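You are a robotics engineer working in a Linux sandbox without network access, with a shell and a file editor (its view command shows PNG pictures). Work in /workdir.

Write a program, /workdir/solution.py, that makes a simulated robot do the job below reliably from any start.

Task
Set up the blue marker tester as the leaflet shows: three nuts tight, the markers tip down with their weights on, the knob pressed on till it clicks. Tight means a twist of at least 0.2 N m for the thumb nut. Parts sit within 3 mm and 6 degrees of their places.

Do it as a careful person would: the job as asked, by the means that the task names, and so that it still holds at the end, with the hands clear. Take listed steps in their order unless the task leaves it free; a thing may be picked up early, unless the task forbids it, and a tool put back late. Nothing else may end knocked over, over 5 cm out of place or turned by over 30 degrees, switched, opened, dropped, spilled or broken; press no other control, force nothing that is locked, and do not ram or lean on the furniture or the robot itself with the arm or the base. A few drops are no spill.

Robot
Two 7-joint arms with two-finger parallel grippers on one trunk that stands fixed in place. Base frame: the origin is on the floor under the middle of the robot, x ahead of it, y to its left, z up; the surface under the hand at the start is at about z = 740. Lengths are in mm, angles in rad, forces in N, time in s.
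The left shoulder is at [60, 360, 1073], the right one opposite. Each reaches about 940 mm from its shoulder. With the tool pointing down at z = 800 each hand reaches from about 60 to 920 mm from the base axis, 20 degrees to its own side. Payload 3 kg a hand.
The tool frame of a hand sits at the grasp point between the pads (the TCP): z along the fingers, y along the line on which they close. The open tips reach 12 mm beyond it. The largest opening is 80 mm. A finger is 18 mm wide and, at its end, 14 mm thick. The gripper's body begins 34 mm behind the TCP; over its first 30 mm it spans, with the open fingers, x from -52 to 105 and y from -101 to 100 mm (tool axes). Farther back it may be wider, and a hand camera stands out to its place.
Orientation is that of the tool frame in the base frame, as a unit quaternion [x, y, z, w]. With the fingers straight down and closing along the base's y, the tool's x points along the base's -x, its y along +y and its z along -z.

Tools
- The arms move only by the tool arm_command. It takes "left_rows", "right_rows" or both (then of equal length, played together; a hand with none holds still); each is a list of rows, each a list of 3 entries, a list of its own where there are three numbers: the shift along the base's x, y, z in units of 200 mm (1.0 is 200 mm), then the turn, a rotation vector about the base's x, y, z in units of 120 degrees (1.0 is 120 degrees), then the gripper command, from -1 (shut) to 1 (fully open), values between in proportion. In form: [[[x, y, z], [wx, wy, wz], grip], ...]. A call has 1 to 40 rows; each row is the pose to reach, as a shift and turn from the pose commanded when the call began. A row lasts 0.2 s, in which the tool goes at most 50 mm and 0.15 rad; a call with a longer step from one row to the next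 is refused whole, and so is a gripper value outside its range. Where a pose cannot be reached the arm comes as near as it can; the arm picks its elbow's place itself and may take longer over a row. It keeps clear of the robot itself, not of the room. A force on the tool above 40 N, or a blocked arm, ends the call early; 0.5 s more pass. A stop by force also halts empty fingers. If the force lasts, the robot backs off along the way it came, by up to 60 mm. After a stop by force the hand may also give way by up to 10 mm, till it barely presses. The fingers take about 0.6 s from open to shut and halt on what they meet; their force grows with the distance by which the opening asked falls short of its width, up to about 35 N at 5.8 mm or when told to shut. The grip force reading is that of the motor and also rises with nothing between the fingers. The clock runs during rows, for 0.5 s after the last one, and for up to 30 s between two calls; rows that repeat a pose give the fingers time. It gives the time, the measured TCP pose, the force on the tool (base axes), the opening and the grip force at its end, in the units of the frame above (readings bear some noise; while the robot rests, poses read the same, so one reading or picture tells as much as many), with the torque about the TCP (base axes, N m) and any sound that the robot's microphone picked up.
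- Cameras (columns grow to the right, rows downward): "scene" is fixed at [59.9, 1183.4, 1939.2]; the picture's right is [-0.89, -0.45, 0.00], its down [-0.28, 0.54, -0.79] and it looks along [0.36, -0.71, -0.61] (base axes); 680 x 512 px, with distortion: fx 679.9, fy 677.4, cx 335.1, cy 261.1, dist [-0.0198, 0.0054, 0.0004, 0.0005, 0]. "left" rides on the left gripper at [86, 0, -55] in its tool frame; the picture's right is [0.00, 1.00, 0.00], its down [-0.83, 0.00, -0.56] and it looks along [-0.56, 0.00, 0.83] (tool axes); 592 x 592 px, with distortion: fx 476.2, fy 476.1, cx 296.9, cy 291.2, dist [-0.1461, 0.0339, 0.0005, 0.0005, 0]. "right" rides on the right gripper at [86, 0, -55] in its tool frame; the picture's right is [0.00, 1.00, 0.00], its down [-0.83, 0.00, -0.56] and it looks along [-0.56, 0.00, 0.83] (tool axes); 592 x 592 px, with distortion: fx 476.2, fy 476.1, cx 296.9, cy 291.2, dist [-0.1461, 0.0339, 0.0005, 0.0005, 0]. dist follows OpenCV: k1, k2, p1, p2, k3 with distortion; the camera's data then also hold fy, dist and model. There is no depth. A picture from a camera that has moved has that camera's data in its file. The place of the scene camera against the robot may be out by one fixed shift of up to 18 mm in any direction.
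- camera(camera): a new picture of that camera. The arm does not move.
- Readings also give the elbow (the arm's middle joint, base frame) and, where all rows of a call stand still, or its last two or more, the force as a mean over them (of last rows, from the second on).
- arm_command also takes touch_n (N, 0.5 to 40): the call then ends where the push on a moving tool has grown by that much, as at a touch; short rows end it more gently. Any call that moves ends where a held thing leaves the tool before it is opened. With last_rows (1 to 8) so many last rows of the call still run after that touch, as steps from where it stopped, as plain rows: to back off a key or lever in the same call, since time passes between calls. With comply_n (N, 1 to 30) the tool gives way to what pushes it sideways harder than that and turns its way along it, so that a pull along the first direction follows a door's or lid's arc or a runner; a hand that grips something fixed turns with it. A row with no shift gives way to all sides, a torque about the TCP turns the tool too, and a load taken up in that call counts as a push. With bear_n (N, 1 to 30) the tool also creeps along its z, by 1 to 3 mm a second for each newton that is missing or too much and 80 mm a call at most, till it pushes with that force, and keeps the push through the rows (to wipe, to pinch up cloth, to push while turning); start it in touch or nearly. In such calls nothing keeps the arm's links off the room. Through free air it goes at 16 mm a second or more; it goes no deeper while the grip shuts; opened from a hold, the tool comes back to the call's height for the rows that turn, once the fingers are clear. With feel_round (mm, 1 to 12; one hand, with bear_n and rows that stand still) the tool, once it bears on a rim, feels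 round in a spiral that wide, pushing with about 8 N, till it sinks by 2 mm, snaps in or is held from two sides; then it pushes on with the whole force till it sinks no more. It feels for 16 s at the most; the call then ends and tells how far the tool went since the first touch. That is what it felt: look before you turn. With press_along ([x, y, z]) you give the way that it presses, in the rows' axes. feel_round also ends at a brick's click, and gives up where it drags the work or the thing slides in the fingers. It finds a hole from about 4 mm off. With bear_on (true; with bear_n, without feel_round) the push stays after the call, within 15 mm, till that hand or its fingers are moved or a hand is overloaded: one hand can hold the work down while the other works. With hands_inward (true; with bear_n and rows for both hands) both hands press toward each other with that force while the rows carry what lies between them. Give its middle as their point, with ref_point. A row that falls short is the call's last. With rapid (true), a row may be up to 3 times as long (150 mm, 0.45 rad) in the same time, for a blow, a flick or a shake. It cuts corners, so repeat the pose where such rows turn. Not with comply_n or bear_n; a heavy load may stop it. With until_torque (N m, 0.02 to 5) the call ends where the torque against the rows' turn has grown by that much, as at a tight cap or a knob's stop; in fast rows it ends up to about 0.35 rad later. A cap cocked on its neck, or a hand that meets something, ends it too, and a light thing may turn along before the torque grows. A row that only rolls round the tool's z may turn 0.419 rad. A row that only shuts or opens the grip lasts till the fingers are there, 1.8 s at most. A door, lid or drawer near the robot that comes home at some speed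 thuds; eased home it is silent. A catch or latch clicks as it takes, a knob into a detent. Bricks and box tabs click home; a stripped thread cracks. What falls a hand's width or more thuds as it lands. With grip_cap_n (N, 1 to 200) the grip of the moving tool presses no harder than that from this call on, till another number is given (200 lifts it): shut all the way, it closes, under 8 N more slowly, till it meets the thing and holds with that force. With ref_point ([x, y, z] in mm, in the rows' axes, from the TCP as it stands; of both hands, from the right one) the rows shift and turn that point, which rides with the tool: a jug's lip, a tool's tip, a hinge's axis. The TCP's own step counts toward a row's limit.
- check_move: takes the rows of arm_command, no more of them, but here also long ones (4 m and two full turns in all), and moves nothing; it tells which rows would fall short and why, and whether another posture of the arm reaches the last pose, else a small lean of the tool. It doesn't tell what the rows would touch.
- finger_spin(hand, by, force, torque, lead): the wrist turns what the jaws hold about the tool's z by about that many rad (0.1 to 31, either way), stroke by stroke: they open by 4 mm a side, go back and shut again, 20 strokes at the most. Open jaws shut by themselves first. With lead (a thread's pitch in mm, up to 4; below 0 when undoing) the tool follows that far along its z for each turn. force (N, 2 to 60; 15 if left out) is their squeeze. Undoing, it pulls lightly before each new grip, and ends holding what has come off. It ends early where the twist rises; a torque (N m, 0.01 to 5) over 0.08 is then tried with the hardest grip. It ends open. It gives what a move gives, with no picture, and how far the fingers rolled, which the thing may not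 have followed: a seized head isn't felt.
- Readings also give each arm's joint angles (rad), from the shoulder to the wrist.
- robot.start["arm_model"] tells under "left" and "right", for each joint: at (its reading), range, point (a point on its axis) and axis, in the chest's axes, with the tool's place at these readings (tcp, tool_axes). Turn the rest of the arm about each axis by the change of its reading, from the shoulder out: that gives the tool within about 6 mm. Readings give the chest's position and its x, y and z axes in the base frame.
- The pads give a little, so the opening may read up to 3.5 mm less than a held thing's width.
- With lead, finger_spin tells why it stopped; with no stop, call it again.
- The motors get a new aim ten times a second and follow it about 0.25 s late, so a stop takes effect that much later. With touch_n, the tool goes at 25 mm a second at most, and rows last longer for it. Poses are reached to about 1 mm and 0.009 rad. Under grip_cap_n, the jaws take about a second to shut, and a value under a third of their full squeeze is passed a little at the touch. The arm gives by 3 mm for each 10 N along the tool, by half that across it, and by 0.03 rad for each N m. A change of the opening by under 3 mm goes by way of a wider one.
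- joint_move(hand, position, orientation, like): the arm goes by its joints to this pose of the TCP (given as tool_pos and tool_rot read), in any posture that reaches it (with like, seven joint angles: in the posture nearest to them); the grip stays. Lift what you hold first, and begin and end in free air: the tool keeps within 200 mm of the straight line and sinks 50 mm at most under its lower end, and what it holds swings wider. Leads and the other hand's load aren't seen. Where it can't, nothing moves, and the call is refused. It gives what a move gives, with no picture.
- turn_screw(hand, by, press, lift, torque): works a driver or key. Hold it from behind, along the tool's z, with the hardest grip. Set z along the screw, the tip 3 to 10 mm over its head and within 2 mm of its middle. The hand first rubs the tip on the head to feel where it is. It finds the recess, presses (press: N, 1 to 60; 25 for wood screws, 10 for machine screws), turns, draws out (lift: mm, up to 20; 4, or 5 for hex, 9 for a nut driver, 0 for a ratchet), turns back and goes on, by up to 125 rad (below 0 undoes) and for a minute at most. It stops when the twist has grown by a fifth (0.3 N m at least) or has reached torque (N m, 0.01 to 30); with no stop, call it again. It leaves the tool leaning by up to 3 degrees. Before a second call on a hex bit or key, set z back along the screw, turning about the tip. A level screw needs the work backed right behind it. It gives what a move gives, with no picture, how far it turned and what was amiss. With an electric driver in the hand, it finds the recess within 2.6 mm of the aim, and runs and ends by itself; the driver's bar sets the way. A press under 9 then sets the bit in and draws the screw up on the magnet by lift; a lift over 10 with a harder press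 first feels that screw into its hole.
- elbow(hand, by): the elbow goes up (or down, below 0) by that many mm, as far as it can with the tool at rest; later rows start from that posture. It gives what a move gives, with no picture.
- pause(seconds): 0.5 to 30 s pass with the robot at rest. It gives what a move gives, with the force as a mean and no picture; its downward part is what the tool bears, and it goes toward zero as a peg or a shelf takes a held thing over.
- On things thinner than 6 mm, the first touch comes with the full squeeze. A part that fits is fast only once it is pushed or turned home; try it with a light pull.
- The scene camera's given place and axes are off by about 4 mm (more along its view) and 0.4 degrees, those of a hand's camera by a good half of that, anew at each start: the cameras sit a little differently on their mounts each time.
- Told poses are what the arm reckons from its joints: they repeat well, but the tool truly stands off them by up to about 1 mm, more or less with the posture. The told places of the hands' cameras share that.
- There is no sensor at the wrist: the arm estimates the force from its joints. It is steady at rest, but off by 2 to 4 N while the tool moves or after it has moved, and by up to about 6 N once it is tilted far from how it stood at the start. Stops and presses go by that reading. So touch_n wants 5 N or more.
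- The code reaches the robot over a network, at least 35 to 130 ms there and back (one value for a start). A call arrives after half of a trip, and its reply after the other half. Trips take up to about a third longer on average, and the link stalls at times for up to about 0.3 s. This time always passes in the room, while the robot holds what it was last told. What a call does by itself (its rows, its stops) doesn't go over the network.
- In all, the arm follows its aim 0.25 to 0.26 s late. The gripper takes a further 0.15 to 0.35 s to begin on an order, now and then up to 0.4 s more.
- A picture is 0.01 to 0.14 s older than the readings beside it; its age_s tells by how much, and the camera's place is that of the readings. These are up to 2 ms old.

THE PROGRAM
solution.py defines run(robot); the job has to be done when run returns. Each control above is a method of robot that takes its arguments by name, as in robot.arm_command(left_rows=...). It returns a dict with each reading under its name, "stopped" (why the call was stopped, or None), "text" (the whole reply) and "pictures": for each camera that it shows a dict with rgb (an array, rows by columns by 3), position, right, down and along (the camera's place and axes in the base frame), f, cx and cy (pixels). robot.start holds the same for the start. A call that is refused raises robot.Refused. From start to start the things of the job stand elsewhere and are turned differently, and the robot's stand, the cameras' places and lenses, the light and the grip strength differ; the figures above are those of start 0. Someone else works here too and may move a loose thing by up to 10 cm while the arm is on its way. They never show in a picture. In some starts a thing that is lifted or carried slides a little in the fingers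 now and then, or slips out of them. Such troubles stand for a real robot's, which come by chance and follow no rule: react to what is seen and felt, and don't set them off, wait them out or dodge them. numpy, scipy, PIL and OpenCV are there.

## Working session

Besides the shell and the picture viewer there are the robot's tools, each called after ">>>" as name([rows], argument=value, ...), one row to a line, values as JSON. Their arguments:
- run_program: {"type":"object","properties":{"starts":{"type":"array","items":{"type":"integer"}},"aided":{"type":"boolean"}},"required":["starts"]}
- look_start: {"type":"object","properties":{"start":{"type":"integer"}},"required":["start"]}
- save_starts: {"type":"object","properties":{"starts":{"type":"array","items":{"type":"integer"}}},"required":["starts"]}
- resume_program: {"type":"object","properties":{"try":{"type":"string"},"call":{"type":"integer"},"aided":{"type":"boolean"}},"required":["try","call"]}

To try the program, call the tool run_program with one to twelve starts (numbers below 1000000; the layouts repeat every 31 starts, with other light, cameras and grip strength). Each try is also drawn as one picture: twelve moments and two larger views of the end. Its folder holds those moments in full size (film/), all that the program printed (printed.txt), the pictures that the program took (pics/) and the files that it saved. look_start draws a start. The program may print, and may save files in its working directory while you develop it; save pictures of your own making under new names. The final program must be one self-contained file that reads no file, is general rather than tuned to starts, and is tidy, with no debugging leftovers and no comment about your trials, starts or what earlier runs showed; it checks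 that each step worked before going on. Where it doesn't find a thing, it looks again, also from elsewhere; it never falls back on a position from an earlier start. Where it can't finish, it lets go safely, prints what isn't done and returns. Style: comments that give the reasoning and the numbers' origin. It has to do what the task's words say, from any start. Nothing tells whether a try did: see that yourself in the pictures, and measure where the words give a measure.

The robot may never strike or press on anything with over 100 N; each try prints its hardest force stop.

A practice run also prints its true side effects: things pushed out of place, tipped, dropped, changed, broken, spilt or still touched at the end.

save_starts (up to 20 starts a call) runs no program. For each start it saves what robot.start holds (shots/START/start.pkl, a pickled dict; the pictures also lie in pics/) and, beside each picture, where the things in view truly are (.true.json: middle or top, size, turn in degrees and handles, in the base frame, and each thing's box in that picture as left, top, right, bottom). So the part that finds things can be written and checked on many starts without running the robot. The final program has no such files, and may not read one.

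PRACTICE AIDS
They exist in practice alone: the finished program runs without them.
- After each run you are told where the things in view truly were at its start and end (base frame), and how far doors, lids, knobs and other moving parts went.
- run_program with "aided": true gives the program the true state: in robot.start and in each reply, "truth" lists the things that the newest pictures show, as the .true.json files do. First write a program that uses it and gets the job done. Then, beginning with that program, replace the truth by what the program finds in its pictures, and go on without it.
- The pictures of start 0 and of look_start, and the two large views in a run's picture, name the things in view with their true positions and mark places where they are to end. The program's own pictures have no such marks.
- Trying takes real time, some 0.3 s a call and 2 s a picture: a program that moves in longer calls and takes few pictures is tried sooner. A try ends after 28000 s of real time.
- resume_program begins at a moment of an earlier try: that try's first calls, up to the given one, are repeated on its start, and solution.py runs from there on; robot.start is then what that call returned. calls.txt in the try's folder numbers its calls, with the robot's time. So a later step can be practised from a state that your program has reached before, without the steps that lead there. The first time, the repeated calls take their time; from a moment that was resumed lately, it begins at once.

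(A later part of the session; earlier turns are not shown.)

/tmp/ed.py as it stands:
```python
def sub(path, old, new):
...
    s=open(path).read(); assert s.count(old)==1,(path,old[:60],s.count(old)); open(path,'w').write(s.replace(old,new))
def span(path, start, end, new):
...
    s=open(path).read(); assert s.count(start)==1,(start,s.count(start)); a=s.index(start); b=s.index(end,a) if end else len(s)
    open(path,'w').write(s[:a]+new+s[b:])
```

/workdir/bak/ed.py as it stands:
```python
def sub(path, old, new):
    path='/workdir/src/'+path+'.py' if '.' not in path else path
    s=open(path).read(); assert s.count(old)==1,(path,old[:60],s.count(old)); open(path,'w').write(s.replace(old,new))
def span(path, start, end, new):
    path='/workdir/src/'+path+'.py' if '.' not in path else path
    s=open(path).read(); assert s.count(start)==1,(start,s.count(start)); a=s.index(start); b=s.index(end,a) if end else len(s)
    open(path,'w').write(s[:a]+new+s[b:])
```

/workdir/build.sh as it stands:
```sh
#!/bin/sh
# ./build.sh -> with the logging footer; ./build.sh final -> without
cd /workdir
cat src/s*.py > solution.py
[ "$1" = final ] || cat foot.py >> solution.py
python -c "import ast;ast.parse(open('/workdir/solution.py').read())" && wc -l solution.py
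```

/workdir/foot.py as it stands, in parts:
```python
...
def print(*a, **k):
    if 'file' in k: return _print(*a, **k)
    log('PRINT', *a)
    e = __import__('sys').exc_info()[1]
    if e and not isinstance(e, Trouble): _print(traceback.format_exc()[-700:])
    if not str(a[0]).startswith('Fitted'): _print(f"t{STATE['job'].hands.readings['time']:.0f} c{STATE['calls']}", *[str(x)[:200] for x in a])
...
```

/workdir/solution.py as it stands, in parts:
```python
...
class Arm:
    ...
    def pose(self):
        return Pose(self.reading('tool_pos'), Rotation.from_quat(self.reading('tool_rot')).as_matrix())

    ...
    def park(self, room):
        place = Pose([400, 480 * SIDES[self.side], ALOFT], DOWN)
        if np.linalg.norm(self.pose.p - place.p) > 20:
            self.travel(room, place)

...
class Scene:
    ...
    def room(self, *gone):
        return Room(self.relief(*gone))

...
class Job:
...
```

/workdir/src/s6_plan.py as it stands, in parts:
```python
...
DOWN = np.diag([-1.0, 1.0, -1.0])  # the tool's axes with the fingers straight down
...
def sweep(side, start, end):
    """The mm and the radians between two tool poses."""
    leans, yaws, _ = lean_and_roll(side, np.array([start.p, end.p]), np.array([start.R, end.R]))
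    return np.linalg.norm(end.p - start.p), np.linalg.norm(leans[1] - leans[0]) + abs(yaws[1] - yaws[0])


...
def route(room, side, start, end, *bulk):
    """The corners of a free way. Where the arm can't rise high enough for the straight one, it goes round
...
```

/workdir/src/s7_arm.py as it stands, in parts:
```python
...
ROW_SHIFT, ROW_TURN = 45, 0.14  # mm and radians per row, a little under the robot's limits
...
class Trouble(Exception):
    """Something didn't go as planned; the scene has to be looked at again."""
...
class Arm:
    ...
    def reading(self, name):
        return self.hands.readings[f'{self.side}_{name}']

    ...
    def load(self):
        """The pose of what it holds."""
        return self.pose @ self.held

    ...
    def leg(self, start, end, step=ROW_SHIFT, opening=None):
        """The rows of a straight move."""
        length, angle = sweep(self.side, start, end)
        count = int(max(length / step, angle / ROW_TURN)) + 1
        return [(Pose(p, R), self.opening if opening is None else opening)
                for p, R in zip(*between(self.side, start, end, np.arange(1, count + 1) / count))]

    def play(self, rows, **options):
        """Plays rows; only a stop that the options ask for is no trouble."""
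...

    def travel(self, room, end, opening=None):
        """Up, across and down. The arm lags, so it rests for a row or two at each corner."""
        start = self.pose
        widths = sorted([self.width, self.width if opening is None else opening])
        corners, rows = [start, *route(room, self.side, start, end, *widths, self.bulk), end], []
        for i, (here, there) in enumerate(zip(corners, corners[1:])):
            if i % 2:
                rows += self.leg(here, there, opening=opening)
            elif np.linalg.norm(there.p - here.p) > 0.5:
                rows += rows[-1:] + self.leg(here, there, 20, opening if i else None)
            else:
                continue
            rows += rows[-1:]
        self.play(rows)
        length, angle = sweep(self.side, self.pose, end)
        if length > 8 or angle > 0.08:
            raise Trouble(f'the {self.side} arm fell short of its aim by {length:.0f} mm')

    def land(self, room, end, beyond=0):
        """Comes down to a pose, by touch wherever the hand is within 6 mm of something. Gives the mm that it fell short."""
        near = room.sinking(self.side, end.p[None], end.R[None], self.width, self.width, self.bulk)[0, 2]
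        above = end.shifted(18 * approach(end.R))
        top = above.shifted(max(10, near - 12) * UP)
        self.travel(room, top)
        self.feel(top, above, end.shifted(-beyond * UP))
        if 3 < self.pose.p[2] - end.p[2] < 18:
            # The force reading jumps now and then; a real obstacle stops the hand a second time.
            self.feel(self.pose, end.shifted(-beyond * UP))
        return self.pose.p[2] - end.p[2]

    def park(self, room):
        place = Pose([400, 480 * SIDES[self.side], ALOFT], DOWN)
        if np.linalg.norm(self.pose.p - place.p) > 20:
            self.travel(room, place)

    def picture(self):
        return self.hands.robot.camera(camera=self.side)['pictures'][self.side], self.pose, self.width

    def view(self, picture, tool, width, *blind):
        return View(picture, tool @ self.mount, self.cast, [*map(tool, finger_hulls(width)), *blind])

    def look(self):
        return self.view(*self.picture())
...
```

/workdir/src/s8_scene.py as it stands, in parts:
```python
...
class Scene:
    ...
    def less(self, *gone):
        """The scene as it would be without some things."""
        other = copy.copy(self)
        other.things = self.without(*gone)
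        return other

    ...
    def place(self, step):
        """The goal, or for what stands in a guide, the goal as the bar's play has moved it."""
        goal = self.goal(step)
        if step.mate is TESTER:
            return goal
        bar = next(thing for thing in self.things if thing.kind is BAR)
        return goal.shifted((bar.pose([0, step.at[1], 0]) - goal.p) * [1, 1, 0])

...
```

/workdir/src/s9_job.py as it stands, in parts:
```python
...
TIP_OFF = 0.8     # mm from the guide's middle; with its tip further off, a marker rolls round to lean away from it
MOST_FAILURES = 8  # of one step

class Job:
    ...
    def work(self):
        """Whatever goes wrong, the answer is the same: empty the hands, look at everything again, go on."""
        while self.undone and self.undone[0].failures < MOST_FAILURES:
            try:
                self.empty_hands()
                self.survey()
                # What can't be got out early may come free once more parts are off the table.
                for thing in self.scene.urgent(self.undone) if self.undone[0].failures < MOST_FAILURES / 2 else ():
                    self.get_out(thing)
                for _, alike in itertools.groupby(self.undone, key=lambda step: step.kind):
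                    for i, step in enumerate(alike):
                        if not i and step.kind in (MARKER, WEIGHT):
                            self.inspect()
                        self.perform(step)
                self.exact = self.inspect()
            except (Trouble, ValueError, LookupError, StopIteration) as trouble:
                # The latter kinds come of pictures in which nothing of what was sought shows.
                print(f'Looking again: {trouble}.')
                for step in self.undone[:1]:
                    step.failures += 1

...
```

```bash
cd /workdir; sed -n 1,250p src/s6_plan*; grep -n "joint" runs/046_start254/calls.txt | head -3; tail -14 runs/046_start254/calls.txt | cut -c1-250
```

```text
# ---------------------------------------------------------------- where a hand can be

SIDES = {'left': 1, 'right': -1}
DOWN = np.diag([-1.0, 1.0, -1.0])  # the tool's axes with the fingers straight down
# From the arm's model: the wrist's centre lies 207 mm behind the grasp point and 88 mm toward the
# shoulder. Upper arm and forearm together span 719 mm; 4 mm are kept in hand.
WRIST_BACK, WRIST_ASIDE, UPPER_ARM, FOREARM, SPAN = 207, 88, 327, 393, 715
RELEASE = 10  # mm by which the fingers open to let go
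ROLL_FREEDOM = 138  # degrees to either side of the last joint's middle; it has 164

# The hand's bulk in the tool frame: palm, body, sensor box, camera with its stalk, wrist link and handle.
HAND = Shape(Box((-20, -102, -62), (20, 102, -35)), Box((-31, -102, -110), (31, 102, -62)),
             Box((-52, -17, -82), (-28, 17, -46)), Box((78, -15, -84), (112, 15, -53)),
             Box((30, -10, -105), (85, 10, -72)), pin(45, -200, -110), Box((-22, -90, -155), (22, -25, -115)))


@functools.cache
def fingers(shut, wide):
    """The room that the fingers sweep between two openings."""
    sections = (9, 0.5, 14, -8, 12), (10, 2, 21, -17, -8), (11, 2, 28, -35, -17)
    return Shape(*(Box((-x, min(ys), back), (x, max(ys), front)) for x, inner, outer, back, front in sections
                   for ys in np.outer([1, -1], [shut / 2 + inner, wide / 2 + outer])))


def shoulder(side):
    return np.array([60.0, 360.0 * SIDES[side], 1073.0])


def nearer_side(point):
    return min(SIDES, key=lambda side: np.linalg.norm(point - shoulder(side)))


def wrist_centres(side, ps, Rs):
    z = Rs[..., 2]
    back = ps - WRIST_BACK * z
    toward = shoulder(side) - back
    return back, back + WRIST_ASIDE * unit(toward - (toward * z).sum(-1, keepdims=True) * z)


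def stretch(side, ps, Rs):
    return np.linalg.norm(wrist_centres(side, ps, Rs)[1] - shoulder(side), axis=-1)


def lean_and_roll(side, ps, Rs):
    """Splits the tool's turn into its lean from straight down (a level rotation vector), its yaw, and that
    yaw less the one at which the last joint stands in the middle of its range."""
    z = Rs[..., 2]
    lean = unit(np.cross(-UP, z)) * np.arccos(np.clip(-z[..., 2:], -1, 1))
    level = turn(-lean) @ Rs @ DOWN
    out = ps - shoulder(side)
    middle = np.arctan2(out[..., 1], out[..., 0]) - SIDES[side] * np.pi / 4
    roll = (np.arctan2(level[..., 1, 0], level[..., 0, 0]) - middle + np.pi) % (2 * np.pi) - np.pi
    return lean, middle + roll, roll


BALL = 60 * sphere_of_axes(18)
BALL = BALL[BALL[:, 2] < 1]


def arm_points(side, ps, Rs):
    """Points on the underside of wrist and forearm. The arm picks its elbow itself, so only half of the
    elbow's possible rise is counted on. The forearm bulges toward the robot's middle."""
    back, wrist = wrist_centres(side, ps, Rs)
    home = shoulder(side) - wrist
    span = np.linalg.norm(home, axis=-1, keepdims=True)
    rise = 0.5 * np.arccos(np.clip((FOREARM ** 2 + span ** 2 - UPPER_ARM ** 2) / (2 * FOREARM * span), -1, 1))
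    forearm = unit(unit(home) + UP * np.tan(rise))
    inward = unit(np.cross(UP, home)) * SIDES[side]
    centres = np.stack([back - 12 * Rs[..., 2], wrist, wrist + 70 * inward, wrist + 70 * inward + 80 * forearm,
                        wrist + 90 * forearm, wrist + 180 * forearm], 1)
    return (centres[:, :, None] + BALL).reshape(len(ps), -1, 3)


def posture_prices(side, ps, Rs, rise):
    """What speaks against each of these tool poses; infinite where the arm can't be there or rise from there."""
    lean, _, roll = lean_and_roll(side, ps, Rs)
    lean, roll = np.degrees(np.linalg.norm(lean, axis=1)), np.degrees(np.abs(roll))
    span = np.maximum(stretch(side, ps, Rs), stretch(side, ps + rise * UP, Rs))
    price = (lean / 22) ** 2 + (roll / 110) ** 4 + (np.maximum(span - 700, 0) / 15) ** 2 + 6 * np.abs(Rs[:, 2, 1])
    return np.where((span < SPAN) & (roll < ROLL_FREEDOM) & (lean < 56), price, np.inf)


class Room:
    """The relief, grown sideways by about 1, 3, 6 and 12 mm, to tell how freely a hand can be somewhere."""
    PRICES = np.array([np.inf, 9, 3, 1, 0])  # for clearing none, one ... all of them

    def __init__(self, relief):
        self.layers = np.stack([grown(relief.heights, radius) for radius in (0, 1, 2.5, 5.5)], -1)

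    def sinking(self, side, ps, Rs, shut, wide, load=None, every=1):
        """Per pose and layer: how deep the hand is in it. The finger tips keep 1.5 mm over what is below
        them, the rest 4 mm. The hand's bulk always keeps 3 mm to the sides: a stud would else pass between its points."""
        groups = [(fingers(shut, wide).skin(4.6), 1.5), (HAND.skin(9), 4)] + ([] if load is None else [(load, 0)])
        clouds = [(points[::every] @ Rs.transpose(0, 2, 1) + ps[:, None], gap) for points, gap in groups]
        clouds.append((arm_points(side, ps, Rs)[:, ::every], 4))
        depths = np.array([(self.layers[cell_of(cloud)] - cloud[..., 2:]).max(1) + gap for cloud, gap in clouds])
        depths[1, :, 0] = depths[1, :, 1]
        return depths.max(0)

    def cheapest(self, side, ps, Rs, prices, shut, wides, bound):
        """The best of some priced tool poses once the room is counted in, if it is under the bound: its
        price, the pose, and the opening that has room there."""
        best = bound, None, None
        for extra, wide in zip((0, 3), wides):
            able = np.flatnonzero(prices + extra < best[0])
            if len(able):
                able = able[self.sinking(side, ps[able], Rs[able], shut, wide, every=17)[:, 0] <= 0]
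            for batch in np.array_split(able[np.argsort(prices[able])], len(able) // 6 + 1):
                if not len(batch) or prices[batch[0]] + extra >= best[0]:
                    break
                sinking = self.sinking(side, ps[batch], Rs[batch], shut, wide)
                if np.abs(Rs[batch, 2, 1]).max() > 0.05:
                    above = ps[batch] + 18 * approach(Rs[batch])
                    sinking = np.maximum(sinking, self.sinking(side, above, Rs[batch], shut, wide))
                total = prices[batch] + extra + self.PRICES[(sinking <= 0).sum(1)]
                i = np.argmin(total)
                if total[i] < best[0]:
                    best = total[i], Pose(ps[batch[i]], Rs[batch[i]]), wide
        return best


def approach(Rs):
    """The steepest way out of a grasp that keeps the part between the open fingers."""
    closing = Rs[..., 1]
    return unit(UP - closing * closing[..., 2:])


def between(side, start, end, shares):
    """Tool poses on the way from start to end. The yaw goes round the way that the last joint can."""
    leans, yaws, _ = lean_and_roll(side, np.array([start.p, end.p]), np.array([start.R, end.R]))
    weights = np.c_[1 - shares, shares]
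    return weights @ [start.p, end.p], turn(weights @ leans) @ turn(np.outer(weights @ yaws, UP)) @ DOWN


def sweep(side, start, end):
    """The mm and the radians between two tool poses."""
    leans, yaws, _ = lean_and_roll(side, np.array([start.p, end.p]), np.array([start.R, end.R]))
    return np.linalg.norm(end.p - start.p), np.linalg.norm(leans[1] - leans[0]) + abs(yaws[1] - yaws[0])


def hop(room, side, start, end, shut, wide, load):
    """The lowest way up, across and down that keeps 14 mm above everything: the mm by which it is out
    of reach, and its two corners."""
    length, angle = sweep(side, start, end)
    shares = np.linspace(0, 1, int(max(length / 12, angle / 0.08)) + 2)
    lifts = np.maximum(room.sinking(side, *between(side, start, end, shares), shut, wide, load)[:, -1] + 14, 0)
    slopes = np.arange(-300, 301, 5.0)
    firsts = np.max(lifts - slopes[:, None] * shares, axis=1)
    seconds = firsts + slopes
    beyond = sum(np.maximum(stretch(side, pose.p + np.outer(rises, UP), pose.R) - max(SPAN, stretch(side, pose.p, pose.R)), 0)
                 for pose, rises in ((start, firsts), (end, seconds)))
    i = np.argmin(firsts ** 2 + seconds ** 2 + 1e5 * beyond)
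    return beyond[i], [start.shifted(firsts[i] * UP), end.shifted(seconds[i] * UP)]


def within_reach(side, pose, span):
    """The pose, drawn toward the shoulder as far as need be."""
    while stretch(side, pose.p, pose.R) > span:
        pose = pose.shifted(2 * unit((shoulder(side) - pose.p) * [1, 1, 0]))
    return pose


def route(room, side, start, end, *bulk):
    """The corners of a free way. Where the arm can't rise high enough for the straight one, it goes round
    by a point nearer to its shoulder."""
    beyond, corners = hop(room, side, start, end, *bulk)
    for distance, angle, anchor in itertools.product((60, 130), (0, 45, -45, 90, -90), (end, start)):
        if beyond < 1:
            break
        via = anchor.shifted(about_z(angle) @ unit((shoulder(side) - anchor.p) * [1, 1, 0]) * distance)
        (one, there), (other, on) = hop(room, side, start, via, *bulk), hop(room, side, via, end, *bulk)
        if one + other < beyond and stretch(side, via.p, via.R) < SPAN:
            beyond, corners = one + other, there + on
    return [within_reach(side, corner, SPAN + 2) for corner in corners]


def vantage(room, relief, side, tool, opening, centre, earlier=(), load=None):
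    """A pose near the tool's, turned like it or with the fingers straight down, from which the camera
    sees a place from close by, past the things round it, and from another side than the earlier views.
    A hand with a load stays turned as it is, and has only the upper part of its picture free."""
    upright = turn(UP * lean_and_roll(side, tool.p, tool.R)[1]) @ DOWN
    turns, rows = ((tool.R, upright), (-0.1, 0.05, 0.2, 0.35)) if load is None else ((tool.R,), (-0.4, -0.25, -0.1, 0.05))
    rays = unit([(x, y, 1) for x in (-0.35, 0, 0.35) for y in rows])
    Rs = np.array([R for R in turns for _ in range(4 * len(rays))])
    sights = np.concatenate([distance * rays @ (R @ NOMINAL_MOUNT.R).T for R in turns for distance in (150, 190, 240, 300)])
    ps = centre - sights - Rs @ NOMINAL_MOUNT.p
    worth = np.array([np.mean(~relief.hides(centre + 0.2 * BALL * [1, 1, -1], centre - sight)) for sight in sights])
    worth -= np.linalg.norm(ps - tool.p, axis=1) / 600 + 3 * np.maximum(unit(sights)[:, 2] + 0.72, 0)
    for view in earlier:
        worth += np.minimum(np.linalg.norm(unit(sights) - unit(centre - view.eye), axis=1), 0.6)
    worth -= 9 * (stretch(side, ps, Rs) > SPAN) + 9 * (room.sinking(side, ps, Rs, opening, opening, load, every=3)[:, -1] > -8)
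    i = np.argmax(worth)
    return Pose(ps[i], Rs[i]) if worth[i] > -5 else within_reach(side, tool.shifted(60 * UP), SPAN)


# ---------------------------------------------------------------- grasps

@dataclass(eq=False)
class Grasp:
    tool: Pose    # in the part's frame
    pitch: float  # degrees between the fingers and the part's axis
    price: float


@functools.cache
def grasps(kind):
    """Ways to pinch a part across its axis, the surest first: those in which the pads cover much of it."""
    low, high = kind.zone
    axis = np.outer(np.arange(low + 0.25, high, 0.5), UP)
    across = Pose(R=about_z(90 * (kind is BAR)))
    skin = across.inverse()(kind.shape.skin(4))
    pitches = [3, 6, 10, 15, 20, 25, 31, 37, 42, 47, 55]
    pitches += [72, 90, 108] * (kind not in (DISC, BAR)) + [125, 133, 140, 160, 175] * (kind in SMALL_KINDS)
    found = []
    for pitch in [0, *pitches, *np.negative(pitches).tolist()]:
        R = turn([0, np.radians(pitch), 0]) @ DOWN
        # The finger tips' corners are 12 mm beyond the grasp point and 9 mm beside it. They must clear
        # the table, whether the part stands on it, lies on it or is upside down.
        along, aside = np.abs(R[[2, 0]]) @ [9, 0, 12] + 1.8
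        spread = np.array([0, 2.5, 5, 9, 13, 16.2, -4])
        if abs(pitch) < 60:
            heights = (DISC_FACE if kind is DISC else max(kind.bottom, high - 38)) + along + spread
        elif abs(pitch) > 120:
            heights = kind.top - along - spread
        else:
            heights = np.arange(low + 7, high - 5, 11) if kind in LARGE_KINDS else (low + high) / 2 + np.array([0, -4, 4])
        asides = (0, np.sign(pitch) * (aside + 0.2 - kind.width / 2))[:1 + (28 < abs(pitch) < 150)]
        for height, aside in itertools.product(heights, (0, -20, 20, -55, 55) if kind is BAR else asides):
            tool = Pose([aside, 0, height], R)
            # The pads reach from -9 to 9 across the fingers and from -7.5 to 10 along them.
            x, _, z = tool.inverse()(axis + [aside * (kind is BAR), 0, 0]).T
            covered = 0.5 * np.count_nonzero((np.abs(x) < 8.5) & (z > -7.5) & (z < 10))
            inside = tool.inverse()(skin)
            if covered >= 4.5 and not (HAND.holds(inside - 4 * UP).any() or
                                       fingers(kind.width + 2, kind.width + 14).holds(inside - 1.5 * UP).any()):
                lever = abs(aside) + abs(height) / 2 * (kind in LARGE_KINDS and abs(pitch) > 60)
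                found.append(Grasp(across @ tool, pitch, 6 * (1 - min(covered / min(high - low, 15), 1)) ** 1.5 + lever / 10))
    return sorted(found, key=lambda grasp: grasp.price)


def yaws_about(pose, angles, tool):
    frames = pose.R @ turn(np.outer(np.radians(angles), UP))
    return frames @ tool.p + pose.p, frames @ tool.R


def round_about(kind, pose, tool):
    """The tool poses that hold a part this way, from all the sides from which it is alike. If it lies, one of
    them has both fingers at the same height."""
43 109.7 s arm_command
44 112.1 s arm_command
45 113.3 s arm_command
46 114.7 s arm_command
47 116.2 s arm_command
48 117.0 s arm_command
49 117.8 s arm_command
50 118.7 s arm_command
51 119.6 s arm_command
52 120.5 s arm_command
53 121.3 s arm_command
54 122.1 s arm_command
55 123.0 s arm_command
56 126.7 s arm_command
```

```bash
cd /workdir; cat /tmp/ed.py; cat /tmp/exp.py | head -40; cat foot.py | head -70; sed -n 1,336p src/s8_scene.py
```

```text
def sub(path, old, new):
    path='/workdir/src/'+path+'.py' if '.' not in path else '/workdir/'+path
    s=open(path).read(); assert s.count(old)==1,(path,old[:60],s.count(old)); open(path,'w').write(s.replace(old,new))
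def span(path, start, end, new):
    path='/workdir/src/'+path+'.py' if '.' not in path else '/workdir/'+path
    s=open(path).read(); assert s.count(start)==1,(start,s.count(start)); a=s.index(start); b=s.index(end,a) if end else len(s)
    open(path,'w').write(s[:a]+new+s[b:])
"""exp.py RUN CALL body.py : solution.py = src + footer + scene state of that moment + body(job)"""
import sys; sys.path.insert(0,'/workdir')
from dev import *
import base64,zlib,subprocess
run,call,body=sys.argv[1],int(sys.argv[2]),open(sys.argv[3]).read()
S=pickle.load(open(f'/workdir/runs/{run}/shots.pkl','rb'))
d=next(d for d in S['shots'] if d['call']>call)
st=dict(things=[(k,p.tolist(),R.tolist(),c,l,f) for k,p,R,c,l,f in d['things']],step=d['step'],ground=S['ground'].tobytes(),cams={s:[np.asarray(a).tolist() for a in v] for s,v in S['cams'].items()})
blob=base64.b64encode(zlib.compress(pickle.dumps(st))).decode()
subprocess.run(['/workdir/build.sh'])
open('/workdir/solution.py','a').write(f'''
import base64, zlib
def _run(robot):
    st = pickle.loads(zlib.decompress(base64.b64decode({blob!r})))
    job = Job(robot); sc = job.scene; job.hands.clicked = st['step'] > 0
    sc.things = [Thing(globals()[k.upper()], Pose(p, R), c, l, f) for k, p, R, c, l, f in st['things']]; sc.tester = sc.things[0]
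    sc.ground = cv2.imdecode(np.frombuffer(st['ground'], np.uint8), -1).astype(np.float32) + TABLE
    for s, (p, R, cast) in st['cams'].items(): job.hands.arms[s].mount, job.hands.arms[s].cast = Pose(p, R), np.array(cast)
    for step in job.steps[:st['step']]:
        step.thing = min((t for t in sc.things if t.fitted and t.kind is step.kind), key=lambda t: np.linalg.norm(t.pose.p - sc.goal(step).p))
    body(job)
{body}
''')
print('shot call',d['call'],'step',d['step'],'held',d['held'] and d['held'][0])


# ================================================================ DEV FOOTER
import pickle, time, traceback
np.set_printoptions(precision=1, suppress=True, linewidth=220)
LOG = open('log.txt', 'w')
SHOTS, STATE = [], dict(truth=None, job=None, calls=0, tag='', pics=0)
TRUE = {'ring': 'thrust ring', 'nut': 'thumb nut', 'bush': 'guide bush', 'weight': 'load weight', 'knob': 'knob', 'disc': 'test disc',
        'bar': 'bridge bar', 'marker': 'test marker', 'pillar': 'pillar', 'board': 'board', 'tester': 'tester'}
def log(*a):
    job = STATE['job']
    print(f"[{job.hands.readings['time'] if job else 0:6.1f} c{STATE['calls']}]", *a, file=LOG, flush=True)
def fp(p): return 'None' if p is None else f'{p.p} T{p.tilt:.1f}'
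def vs_truth(kind, pose):
    ts = [t for t in STATE['truth'] or [] if TRUE[kind.name] in t['name']]
    if pose is None or not ts: return ''
    t = min(ts, key=lambda t: np.linalg.norm(pose.p - t['centre']))
    return f" err {pose.p - t['centre']} trueT{t['tilt']}" if np.linalg.norm(pose.p - t['centre']) < 30 else ' (no truth)'
class Spy:
    def __init__(s, robot): s.r, s.start, s.Refused = robot, robot.start, robot.Refused
    def camera(s, **k):
        r = s.r.camera(**k); STATE['calls'] += 1; STATE['truth'] = r.get('truth'); return r
    def __getattr__(s, name):
        def call(**k):
            STATE['calls'] += 1
            r = getattr(s.r, name)(**k)
            h = 'left' if 'left_rows' in k or k.get('hand') == 'left' else 'right'
            extra = [l[:160] for l in r['text'].split('\n') if not l.startswith(('left_', 'right_', 'chest', 'time', 'right joints', 'left joints', 'truth', 'stopped in', 'stops so'))]
            opts = {a: b for a, b in k.items() if 'rows' not in a}
            print(f"      . {r['time']} c{STATE['calls']} {h[0]} n{len(k.get(h + '_rows', []))} {opts or ''} p{r[h + '_tool_pos']} F{r[h + '_contact_force']} T{r[h + '_torque']} w{r[h + '_grip_width']} g{r[h + '_finger_force']:.0f} e{r[h + '_elbow'][2]:.0f}",
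                  (r['stopped'] or '')[:110], extra or '', file=LOG, flush=True)
            return r
        return call
def wrap(owner, name, after=None, before=None):
    get = (lambda: owner[name]) if isinstance(owner, dict) else (lambda: getattr(owner, name))
    f = get()
    def g(*a, **k):
        if before: before(*a, **k)
        t = time.process_time(); r = f(*a, **k)
        if after: log(f'{name}:', after(r, *a, **k), f'({time.process_time() - t:.1f}s)')
        return r
    owner.__setitem__(name, g) if isinstance(owner, dict) else setattr(owner, name, g)
def pack(things): return [(t.kind.name, t.pose.p, t.pose.R, t.colour, t.lodged, t.fitted) for t in things]
def keep(r, arm):
    job = STATE['job']
    SHOTS.append(dict(hand=arm.side, pic={**r[0], 'rgb': cv2.imencode('.png', r[0]['rgb'])[1]}, tool=(r[1].p, r[1].R), width=r[2], truth=STATE['truth'], call=STATE['calls'],
                      things=pack(job.scene.things), held=arm.thing and (job.scene.things.index(arm.thing), arm.held.p, arm.held.R),
                      step=job.steps.index(job.undone[0]) if job.undone else 18))
    return f'#{len(SHOTS) - 1}'
def plan_text(p): return 'None' if not p else f'{p.side} price {p.price:.1f} pitch {p.grasp.pitch} at {p.grasp.tool.p} open {p.opening:.0f} pick {p.pick.p} lean {180 - p.pick.tilt:.0f} yaw {p.pick.yaw + 180:.0f} place {p.place.p} lean {180 - p.place.tilt:.0f} yaw {p.place.yaw + 180:.0f}'
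wrap(Arm, 'picture', keep)
wrap(Scene, 'take_stock', lambda r, s, *v: ''.join(f'\n    {t.colour}{t.kind.name} {fp(t.pose)}' for t in s.things if not t.fitted or t is s.tester) + f'\n    missing {[k.name for k in s.missing(*MOVABLE)]}')
wrap(Scene, 'urgent', lambda r, s, st: [f'{t.kind.name} {fp(t.pose)}' for t in r])
wrap(Scene, 'refit', lambda r, s, t, v: f'{t.kind.name} {fp(r[0])} score {r[1]:.2f}')
wrap(Scene, "drift", lambda r, s, *a, **k: f'{r(s.tester.pose.p) - s.tester.pose.p} yaw {r.yaw:.2f}')
wrap(Scene, 'sight', lambda r, s, st, *a: f'goal {r[0].p} mouth {r[1]}')
wrap(Arm, 'look_past_load', lambda r, a: f'held {a.held.p} load {fp(a.load)}' + vs_truth(a.thing.kind, a.load), lambda a: log('   before: held', a.held.p, fp(a.load)))
wrap(Rake, 'plan', lambda r, k: r and f'{fp(r[0])} -> {fp(r[1])} part to {r[2]}')
wrap(Job, 'rake', None, lambda j, t, m, p: print('RAKE', t.kind.name, t.pose.p))
wrap(Job, 'examine', lambda r, j, a, t, *x, **k: f'{t.kind.name} was {fp(t.pose)} seen {fp(r)}' + vs_truth(t.kind, r))
wrap(Job, 'take', None, lambda j, t, p, **k: log('TAKE', t.colour + t.kind.name, fp(t.pose), plan_text(p)))
def gauged(r, j):
    T = j.scene.tester.pose; f = lambda p, g: '%+.1f %+.1f' % tuple((p - T([*g, 0]))[:2]); S = j.steps
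    print('G c', f(S[6].thing.pose.p, GUIDES[1]), *[f'| t {f(m.thing.pose([0, 0, -66]), m.at)}' + (f' w {f(w.thing.pose.p, w.at)} ={np.linalg.norm(w.thing.pose.p - j.scene.goal(w).p):.1f}' if w.thing else '') for m, w in zip(S[-6:-3], S[-3:]) if m.thing])
wrap(Job, 'gauge', gauged)
wrap(Scene, 'gauge', lambda r, s, v: f'{len(v)} views, unseen {[t.kind.name for t in r]}')
wrap(Job, 'tipping', lambda r, j, s: np.round(r, 2).tolist())
wrap(Scene, 'sight_tip', lambda r, s, *a: np.round(r, 2).tolist())
wrap(Job, 'reseat', None, lambda j, s: print('RESEAT', s.title))
wrap(Job, 'set_aside', None, lambda j, t, p: log('ASIDE', t.kind.name))


# ---------------------------------------------------------------- the scene

MOVABLE = MARKER, PILLAR, DISC, BAR, *SMALL_KINDS  # those that are the most trouble to move come first
DEAR = 14  # the price of a move above which it is better to set the part down elsewhere first


class Scene:
    """What is known about the things on the table, and what can be done with them."""

    def __init__(self):
        self.things, self.ghosts, self.ground, self.tester = [], [], BARE_TABLE, None

    def without(self, *gone):
        return [thing for thing in self.things if thing not in gone]

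    def less(self, *gone):
        """The scene as it would be without some things."""
        other = copy.copy(self)
        other.things = self.without(*gone)
        return other

    def relief(self, *gone):
        return Relief(self.ground, self.without(*gone))

    def room(self, *gone):
        return Room(self.relief(*gone))

    def loose(self, *kinds):
        return [thing for thing in self.things if thing.kind in kinds and not thing.fitted]

    def missing(self, *kinds):
        return [kind for kind in kinds for _ in range(kind.count - sum(thing.kind is kind for thing in self.things))]

    def goal(self, step):
        return self.tester.pose @ Pose([*step.at, step.seat])

    def place(self, step):
        """The goal, or for what stands in a guide, the goal as the bar's play has moved it."""
        goal = self.goal(step)
        if step.mate is TESTER:
            return goal
        bar = next(thing for thing in self.things if thing.kind is BAR)
        return goal.shifted((bar.pose([0, step.at[1], 0]) - goal.p) * [1, 1, 0])

    def tip_offset(self, step, pose):
        """From the middle of a step's guide to the tip of a marker in this pose."""
        return (pose(MARKER.bottom * UP) - self.place(step).p) * [1, 1, 0]

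    # ---- seeing

    def take_stock(self, views, steps):
        """Keeps what still lies where it lay, and looks for the rest: the large things by their footprints,
        pillars and markers on the board, a part that has fallen at the places of these steps, and then anywhere."""
        first = not self.tester
        if first:
            self.tester = Thing(TESTER, find_flat(TESTER, views, *blue_maps(views), range(-45, 45, 5))[0], fitted=True)
            self.things = [self.tester]
        else:
            steady(views, [self.tester, *self.loose(BOARD)], self.relief())
        for thing in self.loose(BOARD, *MOVABLE):
            pose = self.find_again(thing, views)
            if not pose or thing.kind is MARKER and not self.stands_out(thing, pose, views):
                self.things.remove(thing)
            elif not agree(thing.kind, pose, thing.pose, 2):
                thing.pose = pose
        covered, bare = mat_maps(views)
        for kind in self.missing(BOARD, DISC, BAR):
            self.find_large(kind, views, covered, bare)
        if first:
            steady(views, self.things, self.relief())
            for thing in self.things:
                thing.pose = fit(thing.kind.shape, thing.pose, views, FLAT, cover=self.relief(thing))[0]
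            self.ground = foreign_ground(covered, bare, self.relief(), self.tester.pose)
        guesses = [Thing(kind, board.pose @ Pose([*at, height])) for board in self.loose(BOARD)
                   for kind, places, height in ((PILLAR, PILLAR_PEGS, 35), (MARKER, RACK_HOLES, 70)) for at in places]
        guesses += [Thing(step.kind, self.goal(step), lodged=True) for step in steps if step.kind in LARGE_KINDS]
        self.find_at(views, guesses, strict=True)
        for kind in self.missing(*LARGE_KINDS):
            if pose := find_fallen(kind, views, self.things, self.ground):
                self.things.append(Thing(kind, pose))
        self.things += find_parts(views, self.things, self.ground, self.missing(*SMALL_KINDS), self.ghosts)
        self.find_at(views, guesses + [ghost for ghost in self.ghosts if ghost.lodged], strict=False)
        self.name_colours(views)

    def find_large(self, kind, views, covered, bare):
        known = self.relief()
        free = known.heights == TABLE
        yaws = {BOARD: range(-180, 180, 4), DISC: [0], BAR: range(0, 180, 4)}[kind]
        pose, score = find_flat(kind, views, covered * free, np.maximum(bare, 0.7 * ~free).astype(np.float32), yaws, known)
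        if score > SEEN:
            self.things.append(Thing(kind, pose))

    def find_at(self, views, guesses, strict):
        """Takes up those of the guessed things that the views show and that are still missing."""
        fits = [(guess, *self.refit(guess, views)) for guess in guesses if self.missing(guess.kind) and self.vacant(guess)]
        for guess, pose, score in sorted(fits, key=lambda entry: -entry[2]):
            if score > SEEN and self.missing(guess.kind) and self.vacant(guess) and (not strict or self.stands_out(guess, pose, views)):
                self.things.append(Thing(guess.kind, pose, lodged=guess.lodged))

    def stands_out(self, thing, pose, views):
        """Whether a thing shows by edges that no other accounts for. The rims of an empty hole would else pass for a marker."""
        return Site(views, pose.p, self.without(thing), self.relief(thing), thing.kind.size + 25).merit(thing.kind, pose) > 0

    def vacant(self, guess):
        return all(np.linalg.norm(guess.pose.p - thing.pose.p) > 14 for thing in self.things if thing.kind is guess.kind)

    def name_colours(self, views):
        """There is one marker of each colour; those without a name get the names that suit them best."""
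        markers = [marker for marker in self.loose(MARKER) if not marker.colour]
        shares = [colour_shares(views, marker.pose, self.relief(marker)) for marker in markers]
        names = itertools.permutations({'black', 'blue', 'red'} - {thing.colour for thing in self.things}, len(markers))
        for marker, name in zip(markers, max(names, key=lambda order: sum(map(dict.get, shares, order)))):
            marker.colour = name

    def refit(self, thing, views):
        """The fit of a thing from the pose that it should have, and its score."""
        kind, cover = thing.kind, self.relief(thing)
        if thing.lodged:
            doubt = [3, 3, 0.2, 2, 2, 0] if kind is WEIGHT else [1, 1, 3, 2, 2, 0.5]
        elif kind in (PILLAR, MARKER) and thing.pose.tilt < 20:
            doubt = [3, 3, 0, 2, 2, 3]
        else:
            doubt = [3, 3, 2, 3, 3, 3] if leans(thing.pose) else [3, 3, 0, 0, 0, 3]
        # Of a tall part the upper end is what shows, and what matters.
        focus = thing.pose([0, 0, max(kind.top - 20, 0) * (thing.pose.tilt < 20) * kind.turned])
        near = best_views(views, focus, cover) if len(views) > 2 and kind.turned else views
        density = 1.4 if len(views) > 2 else 2.2
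        near = [view.closer(thing.pose.p, kind.size + 20, density) for view in near]
        fits = [(0, fit(kind.shape, thing.pose, near, doubt, (12, *WIDE), cover))]
        if fits[0][1][1] < 0.5 and thing.pose.tilt < 20 and (kind is MARKER or kind is WEIGHT and thing.lodged):
            # A marker may lean to any side in its hole, and takes its weight along.
            depth, slants = (30, (4, 8)) if kind is MARKER else (132, (2.6,))
            for slant, yaw in itertools.product(slants, range(0, 360, 60)):
                R = turn(about_z(yaw) @ [np.radians(slant), 0, 0])
                start = Pose(thing.pose(-depth * UP), R) @ Pose(depth * UP)
                fits.append((0.1, fit(kind.shape, start, near, doubt, WIDE, cover)))
        return max(fits, key=lambda entry: entry[1][1] - entry[0])[1]

    def find_again(self, thing, views, reach=9):
        """Where the views show a thing that was known before, or None if it isn't there."""
        if thing.lodged or thing.kind not in SMALL_KINDS and not thing.rolls:
            pose, score = self.refit(thing, views)
            return pose if score > SEEN else None
        site = Site(views, thing.pose.p, self.without(thing), self.relief(thing), thing.kind.size + 13 + reach)
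        worth, pose = site.identify(thing.kind, reach, thing.pose) if site.views else (0, None)
        return pose if worth > LIKELY else None

    def drift(self, view, cover, tilt=0):
        """The arm's reckoning is off by up to 1 mm, by its posture. This gives the shift from the map to
        where the tester and the parts that sit snugly on it are for the arm as it stands."""
        anchors = [thing for thing in self.things if thing.fitted and thing.kind in (TESTER, KNOB, DISC, NUT, PILLAR)]
        centre = self.tester.pose.p
        return fit(Group(anchors, centre), Pose(centre), [view], [1.2, 1.2, 0.5 + 2 * tilt, tilt, tilt, 0.2], (12, *WIDE),
                   cover)[0] @ Pose(-centre)

    def sight(self, step, view, held):
        """A step's place, and the middle of the mouth that leads to it, as this view shows them."""
        drift = self.drift(view, self.relief(held))
        mouth = self.place(step).at_height(self.tester.pose.p[2] + step.mouth).p
        mate = min((thing for thing in self.things if thing.fitted and thing.kind is step.mate),
                   key=lambda thing: np.linalg.norm(thing.pose.p - mouth))
        play = 2 if step.mate is MARKER else 0.8
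        seen = fit(mate.kind.shape, drift @ mate.pose, [view.closer(drift(mouth), 24, 2.5)], [play, play, 0.2, 0, 0, 0],
                   WIDE, self.relief(mate, held))[0]
        mouth = seen(mate.kind.top * UP if mate.kind.turned else mate.pose.inverse()(mouth))
        place = drift @ self.place(step)
        off = (mouth - place.p) * [1, 1, 0]
        if step.mate is TESTER:
            return place.shifted(off), mouth
        # A marker leans as far as it can. Pushed further, its tip would be levered away, so a weight comes down
        # nearer to the middle by its own play.
        return place, mouth - 0.7 * unit(off) * (step.mate is MARKER)

    def true_up(self, view):
        """Between tips and weights a camera's tilt of 0.3 degrees counts, so this trues the view to the tester."""
        cover = Group(thing for thing in self.things if thing.lodged and thing.kind in (BAR, BUSH, MARKER, WEIGHT))
        view.camera = self.drift(view, cover, tilt=0.3).inverse() @ view.camera

    def screens(self, thing):
        """What may hide a part on the tester."""
        return Group(other for other in self.without(thing) if other.lodged)

    def sight_tip(self, step, view, marker):
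        """How far the tip of a marker that is held in its bush is off the guide's middle; nothing if it isn't seen."""
        self.true_up(view)
        place = self.place(step)
        pose, score = fit(MARKER.shape, place, [view.closer(place(MARKER.bottom * UP), 30, 2.5)], [1.5, 1.5, 0.1, 0.3, 0.3, 0],
                          WIDE, self.screens(marker))
        return self.tip_offset(step, pose) * (score > SEEN)

    def gauge(self, views):
        """Finds where the parts that have play stand within it. Gives those that aren't seen."""
        doubts = {DISC: [0.4, 0.4, 0.2, 0, 0, 0], BAR: [0.6, 0.6, 0.2, 0, 0, 0.3], MARKER: [2, 2, 0.2, 2, 2, 0],
                  WEIGHT: [3, 3, 0.3, 2, 2, 0]}
        unseen = []
        for view in views:
            self.true_up(view)
        for kind, doubt in doubts.items():
            for thing in (thing for thing in self.things if thing.fitted and thing.kind is kind):
                near = [view.closer(thing.pose.p, kind.size + 20, 2.2) for view in views]
                pose, score = fit(kind.shape, thing.pose, near, doubt, (12, *WIDE), self.screens(thing))
                if score > SEEN:
                    thing.pose = pose
                else:
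                    unseen.append(thing)
        return unseen

    # ---- planning

    def parts_for(self, step):
        """Those nearest to the tester come first, since it grows round them. One that blocks the place has to be it."""
        parts = sorted((thing for thing in self.loose(step.kind) if thing.colour == step.colour),
                       key=lambda thing: np.linalg.norm((thing.pose.p - self.tester.pose.p)[:2]))
        return [thing for thing in parts if np.linalg.norm(thing.pose.p - self.goal(step).p) < 14] or parts

    def riders(self, thing):
        """The parts that lie or lean on a thing."""
        top = grown(Relief(BARE_TABLE, [thing]).heights, 1.5)
        found = []
        for other in self.loose(*MOVABLE):
            points = other.skin()
            below = top[cell_of(points)]
            aloft = leans(other.pose) or points[:, 2].min() > TABLE + 3
            if aloft and other.pose.p[2] > thing.pose.p[2] - 3 * (not leans(thing.pose)) and other is not thing and np.any(
                    (below > TABLE) & (np.abs(points[:, 2] - below) < 2.5)):
                found.append(other)
        return found

    def choose(self, step):
        """A part for the step and the plan that takes it straight to its place; None for what there isn't."""
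        offers = []
        for thing in self.parts_for(step):
            goal, rise = self.goal(step).shifted(step.left_over * UP), step.depth + 30
            rests = tip_in_view(goal, rise) if step.kind is MARKER else seated_at(step.kind, goal, rise)
            plan = None if self.riders(thing) else plan_move(self.room(thing), thing, rests)
            if plan and (plan.price < DEAR or thing.moves):
                return thing, plan
            aside = self.plan_aside(thing)
            if plan and not (aside and aside.price + 8 < plan.price):
                offers.append((plan.price, thing, plan))
            else:
                offers.append((aside.price + 8 if aside else 99, thing, None))
        return min(offers, key=lambda offer: offer[0])[1:] if offers else (None, None)

    def plan_aside(self, thing, *gone, waiting=()):
        """The plan that sets a thing down on a bare place, were those others gone."""
        if any(rider not in gone for rider in self.riders(thing)):
            return None
        room = self.room(thing, *gone)
        return plan_move(room, thing, self.rests(room, thing, waiting))

    def rests(self, room, thing, waiting=()):
        """Round each part that waits for this one to be moved, as much is kept free as the disc would cover.
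        A part that was set down twice already gets another place than the one it has."""
        goal, others = self.tester.pose.p, self.without(thing) if thing.moves < 2 else self.things
        relief = Relief(self.ground, others + [Thing(DISC, Pose(other.pose.p)) for other in waiting])
        return on_table(room, thing, free_spots(relief, thing.kind, thing.pose.p, goal), goal)

    def parking_place(self, arm):
        """Where a hand can best set down what it holds. An upright marker can only go back to its rack."""
        kind, room, bound, best = arm.thing.kind, self.room(arm.thing), 99, arm.source
        for extra, ps, Rs, rise in self.rests(room, arm.thing)(arm.grasp) if kind is not MARKER or best.tilt > 20 else ():
            bound, place, _ = room.cheapest(arm.side, ps, Rs, extra + posture_prices(arm.side, ps, Rs, rise),
                                            kind.width, [kind.width + RELEASE], bound)
            best = place @ arm.grasp.tool.inverse() if place else best
        return best

    def neighbours(self, thing):
        return [other for kind in MOVABLE for other in self.loose(kind) if other is not thing
                and np.linalg.norm(other.pose.p - thing.pose.p) < other.kind.size + 130]

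    def next_aside(self, thing, waiting=()):
        """What has to be set aside next so that this thing can be, with its plan; None if there is no way."""
        plan = self.plan_aside(thing, waiting=waiting)
        if plan and plan.price < 2 * DEAR:
            return thing, plan
        gone = [other for other in self.neighbours(thing) if other not in waiting]
        freest = self.plan_aside(thing, *gone) if len(waiting) < 3 else None
        for other in list(gone) if freest else ():
            trial = self.plan_aside(thing, *(rest for rest in gone if rest is not other))
            if trial and trial.price < max(1.5 * DEAR, freest.price + 4):
                gone.remove(other)
        for other in gone[::-1] if freest else ():
            found = self.next_aside(other, (*waiting, thing))
            if found:
                return found
        return (thing, plan) if plan else None

    def choose_rake(self, thing, markers):
        """One of the markers and the plan to take it, such that it can rake this thing out; None if there is no way.
        The hand leans outward for reach, with its camera on top."""
        if not (thing.kind in SMALL_KINDS or thing.rolls) or self.riders(thing):
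            return None
        sides = sorted(SIDES, key=lambda side: side != nearer_side(thing.pose.p))
        markers = sorted(markers, key=lambda marker: np.linalg.norm(marker.pose.p - thing.pose.p))
        for side, pitch, marker in itertools.product(sides, (37, 20), markers):
            stay = seated_at(MARKER, marker.pose, 60)
            plan = plan_move(self.room(marker), marker,
                             lambda grasp: stay(grasp) * bool(grasp.pitch == pitch and grasp.tool.p[2] > 50), [side])
            if plan and Rake(self.relief(thing, marker), side, plan.grasp.tool.inverse(), thing).plan():
                return marker, plan
        return None

    def urgent(self, steps):
        """Goes through the steps in thought, and gives the parts that had better be set aside at once:
        they won't go straight to their places, and will be harder to get at when they are due."""
        future, found = self, []
        for step in steps:
            thing, plan = future.choose(step)
            if thing and not plan:
                now, then = self.plan_aside(thing), future.plan_aside(thing)
                if not then or now and now.price + 1 < then.price:
                    found.append(thing)
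            future = future.less(thing)
            future.things.append(Thing(step.kind, self.goal(step), fitted=True))
        return found


def leans(pose):
    return abs(pose.tilt - 90 * round(pose.tilt / 90)) > 4


def change(kind, old, new):
    """The least motion that takes a part from one pose to another that looks the same as new."""
    if kind.turned:
        R = swing(old.axis, new.axis * (-1 if kind.two_ended and new.axis @ old.axis < 0 else 1))
    else:
        R = min((new.R @ about_z(a) @ old.R.T for a in (0, 180)), key=lambda R: -np.trace(R))
    return Pose(new.p, R) @ Pose(-old.p)


def agree(kind, one, other, mm, degrees=10):
    return (np.linalg.norm(one.p - other.p) < mm
            and np.degrees(np.linalg.norm(turn_vector(change(kind, one, other).R))) < degrees)
```

```bash
cd /workdir; cp -r src bak/src_1340; cat > /tmp/e1.py <<'EOF'
exec(open('/tmp/ed.py').read())
span('s7_arm', '    def travel(self, room, end, opening=None):', '    def land(', '''    def way(self, room, end, opening, pace):
        """The rows that go up, across and down. The arm lags, so it rests for a row or two at each corner."""
        start = self.pose
        widths = sorted([self.width, self.width if opening is None else opening])
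        corners, rows = [start, *route(room, self.side, start, end, *widths, self.bulk), end], []
        for i, (here, there) in enumerate(zip(corners, corners[1:])):
            if i % 2:
                rows += self.leg(here, there, pace, opening)
            elif np.linalg.norm(there.p - here.p) > 0.5:
                rows += rows[-1:] + self.leg(here, there, min(pace, 20), opening if i else None)
            else:
                continue
            rows += rows[-1:]
        return rows

    def travel(self, room, end, opening=None):
        """With a joint at its end, the arm does only a part of a row, and the call ends there. It is then
        asked again in shorter rows, for as long as it gets on."""
        for attempt in range(40):
            left = sweep(self.side, self.pose, end)
            start = self.pose
            self.play(self.way(room, end, opening, 15 if attempt else ROW_SHIFT))
            length, angle = sweep(self.side, self.pose, end)
            if length < 8 and angle < 0.08:
                return
            if np.all(np.less(sweep(self.side, start, self.pose), (4, 0.04))):
                break
        raise Trouble(f'the {self.side} arm fell short of its aim by {length:.0f} mm')

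''')
sub('s7_arm', '''            left = sweep(self.side, self.pose, end)
''', '')
sub('s7_arm', '''            self.travel(room, place)

''', '''            self.travel(room, place)
        # Where the first and the third joint are nearly in line, they can wind up against each other.
        posture = self.hands.robot.start[f'{self.side}_joint angles']
        if abs(self.reading('joint angles')[2] - posture[2]) > np.pi / 2 and not self.thing:
            with contextlib.suppress(self.hands.robot.Refused):
                self.hands.readings = self.hands.robot.joint_move(
                    hand=self.side, position=place.p.tolist(), orientation=Rotation.from_matrix(DOWN).as_quat().tolist(), like=list(posture))

''')
sub('s9_job', 'MOST_FAILURES = 8 ', 'MOST_FAILURES = 12 ')
sub('s9_job', 'MOST_FAILURES / 2', 'MOST_FAILURES / 3')
EOF
python /tmp/e1.py; python - <<'EOF'
import pickle,glob
f=glob.glob('/workdir/shots/*/start.pkl')[0]
s=pickle.load(open(f,'rb'))
print([k for k in s])
for side in ('left','right'):
    print(side, s[side+'_joint angles'] if side+'_joint angles' in s else None)
    m=s['arm_model'][side]
    print(m if not isinstance(m,dict) else {k:(v if k!='joints' else [j['range'] for j in v]) for k,v in m.items()})
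EOF
tail -22 foot.py
```

```text
['stopped', 'text', 'time', 'left_tool_pos', 'left_tool_rot', 'left_contact_force', 'left_torque', 'left_grip_width', 'left_finger_force', 'left_joint angles', 'left_elbow', 'right_tool_pos', 'right_tool_rot', 'right_contact_force', 'right_torque', 'right_grip_width', 'right_finger_force', 'right_joint angles', 'right_elbow', 'chest position', 'chest axes', 'pictures', 'arm_model']
left [0.113, -0.368, 0.147, 2.443, 0.063, 1.063, 0.222]
{'at': [0.1138, -0.36861, 0.14748, 2.44311, 0.06231, 1.06238, 0.22183], 'range': [[-2.86234, 2.86234], [-1.72788, 1.72788], [-2.86234, 2.86234], [0.10472, 3.03687], [-2.86234, 2.86234], [-0.57596, 3.12414], [-3.64774, 2.07694]], 'point': [[60.0, 360.0, 0.0], [60.0, 360.0, 0.0], [-53.1, 372.9, 294.8], [21.1, 352.2, 324.2], [386.5, 264.6, 209.9], [386.5, 264.6, 209.9], [472.5, 245.1, 103.0]], 'axis': [[0.0, 0.0, -1.0], [0.1136, 0.9935, 0.0], [0.358, -0.0409, -0.9328], [0.2485, 0.9672, 0.0529], [-0.8529, 0.1926, 0.4852], [0.2195, 0.9756, -0.0014], [-0.0014, 0.0018, 1.0]], 'slides': [False, False, False, False, False, False, False], 'tcp': [472.7, 244.9, 3.0], 'tool_axes': [[-1.0, -0.0005, -0.0014], [-0.0005, 1.0, -0.0018], [0.0014, -0.0018, -1.0]]}
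right [0.347, -0.106, 0.094, 2.286, 0.012, 0.96, 0.433]
{'at': [0.34732, -0.10647, 0.09407, 2.28708, 0.01222, 0.96063, 0.43354], 'range': [[-2.86234, 2.86234], [-1.72788, 1.72788], [-2.86234, 2.86234], [0.10472, 3.03687], [-2.86234, 2.86234], [-0.57596, 3.12414], [-3.64774, 2.07694]], 'point': [[60.0, -360.0, 0.0], [60.0, -360.0, 0.0], [28.4, -371.4, 314.2], [102.6, -336.4, 322.9], [430.6, -183.3, 170.5], [430.6, -183.3, 170.5], [510.4, -146.3, 63.5]], 'axis': [[0.0, 0.0, 1.0], [-0.3403, 0.9403, 0.0], [-0.1, -0.0362, 0.9943], [-0.4266, 0.9044, -0.01], [0.7436, 0.3445, -0.5731], [-0.4203, 0.9074, 0.0001], [-0.0001, 0.0, -1.0]], 'slides': [False, False, False, False, False, False, False], 'tcp': [510.4, -146.3, -36.5], 'tool_axes': [[-1.0, -0.0002, 0.0001], [-0.0002, 1.0, 0.0], [-0.0001, 0.0, -1.0]]}
wrap(Job, 'perform', None, lambda j, s, **k: log('STEP', s.title))
wrap(Job, 'short', lambda r, j, a, s, h: f'{r} {a.pose.p - h.p}')
wrap(globals(), 'plan_strokes', lambda r, *a: f'{r[0]} {fp(r[1])} {r[2]}')
wrap(globals(), 'true_mount', lambda r, *a: f'{r[0].p} {r[1]:.2f}')
_init = Job.__init__
def _new(j, robot): _init(j, robot); STATE['job'] = j
Job.__init__ = _new
_print, _run = print, run
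def print(*a, **k):
    if 'file' in k: return _print(*a, **k)
    log('PRINT', *a)
    e = __import__('sys').exc_info()[1]
    if e and not isinstance(e, Trouble): _print(traceback.format_exc()[-700:])
    if not str(a[0]).startswith('Fitted'): _print(f"t{STATE['job'].hands.readings['time']:.0f} c{STATE['calls']}", *[str(x)[:200] for x in a])
def run(robot):
    try:
        _run(Spy(robot))
    except Exception:
        _print(traceback.format_exc()[-1500:]); log(traceback.format_exc())
    job = STATE['job']
    pickle.dump(dict(shots=SHOTS, ground=cv2.imencode('.png', (job.scene.ground - TABLE).astype(np.uint16))[1],
                     cams={s: (a.mount.p, a.mount.R, a.cast) for s, a in job.hands.arms.items() if a.mount}), open('shots.pkl', 'wb'))
```

```bash
cd /workdir; ./build.sh; cat >> solution.py <<'EOF'
def _run(robot):
    robot.start['right_joint angles0'] = robot.start['right_joint angles']
    job = Job(robot); arm = job.hands.arms['right']
    job.hands.readings = dict(robot.start)
    print('J', arm.reading('joint angles'), arm.pose.p)
    robot.start['right_joint angles'] = [0.124, -0.185, 0.089, 2.309, 0.019, 1.018, 0.201]
    _t = Arm.travel
    def t(a, *x, **k):
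        try: _t(a, *x, **k)
        finally: print('after travel', a.reading('joint angles'), a.pose.p)
    Arm.travel = t
    arm.park(job.scene.room())
    print('J', arm.reading('joint angles'), arm.pose.p, arm.pose.tilt)
    r = robot.joint_move(hand='right', position=[400,-480,1060], orientation=Rotation.from_matrix(DOWN).as_quat().tolist(), like=[0.124, -0.185, 0.089, 2.309, 0.019, 1.018, 0.201])
    print(r['right_joint angles'], r['right_tool_pos'], r['text'][:200])
EOF
```

```text
2590 solution.py
```

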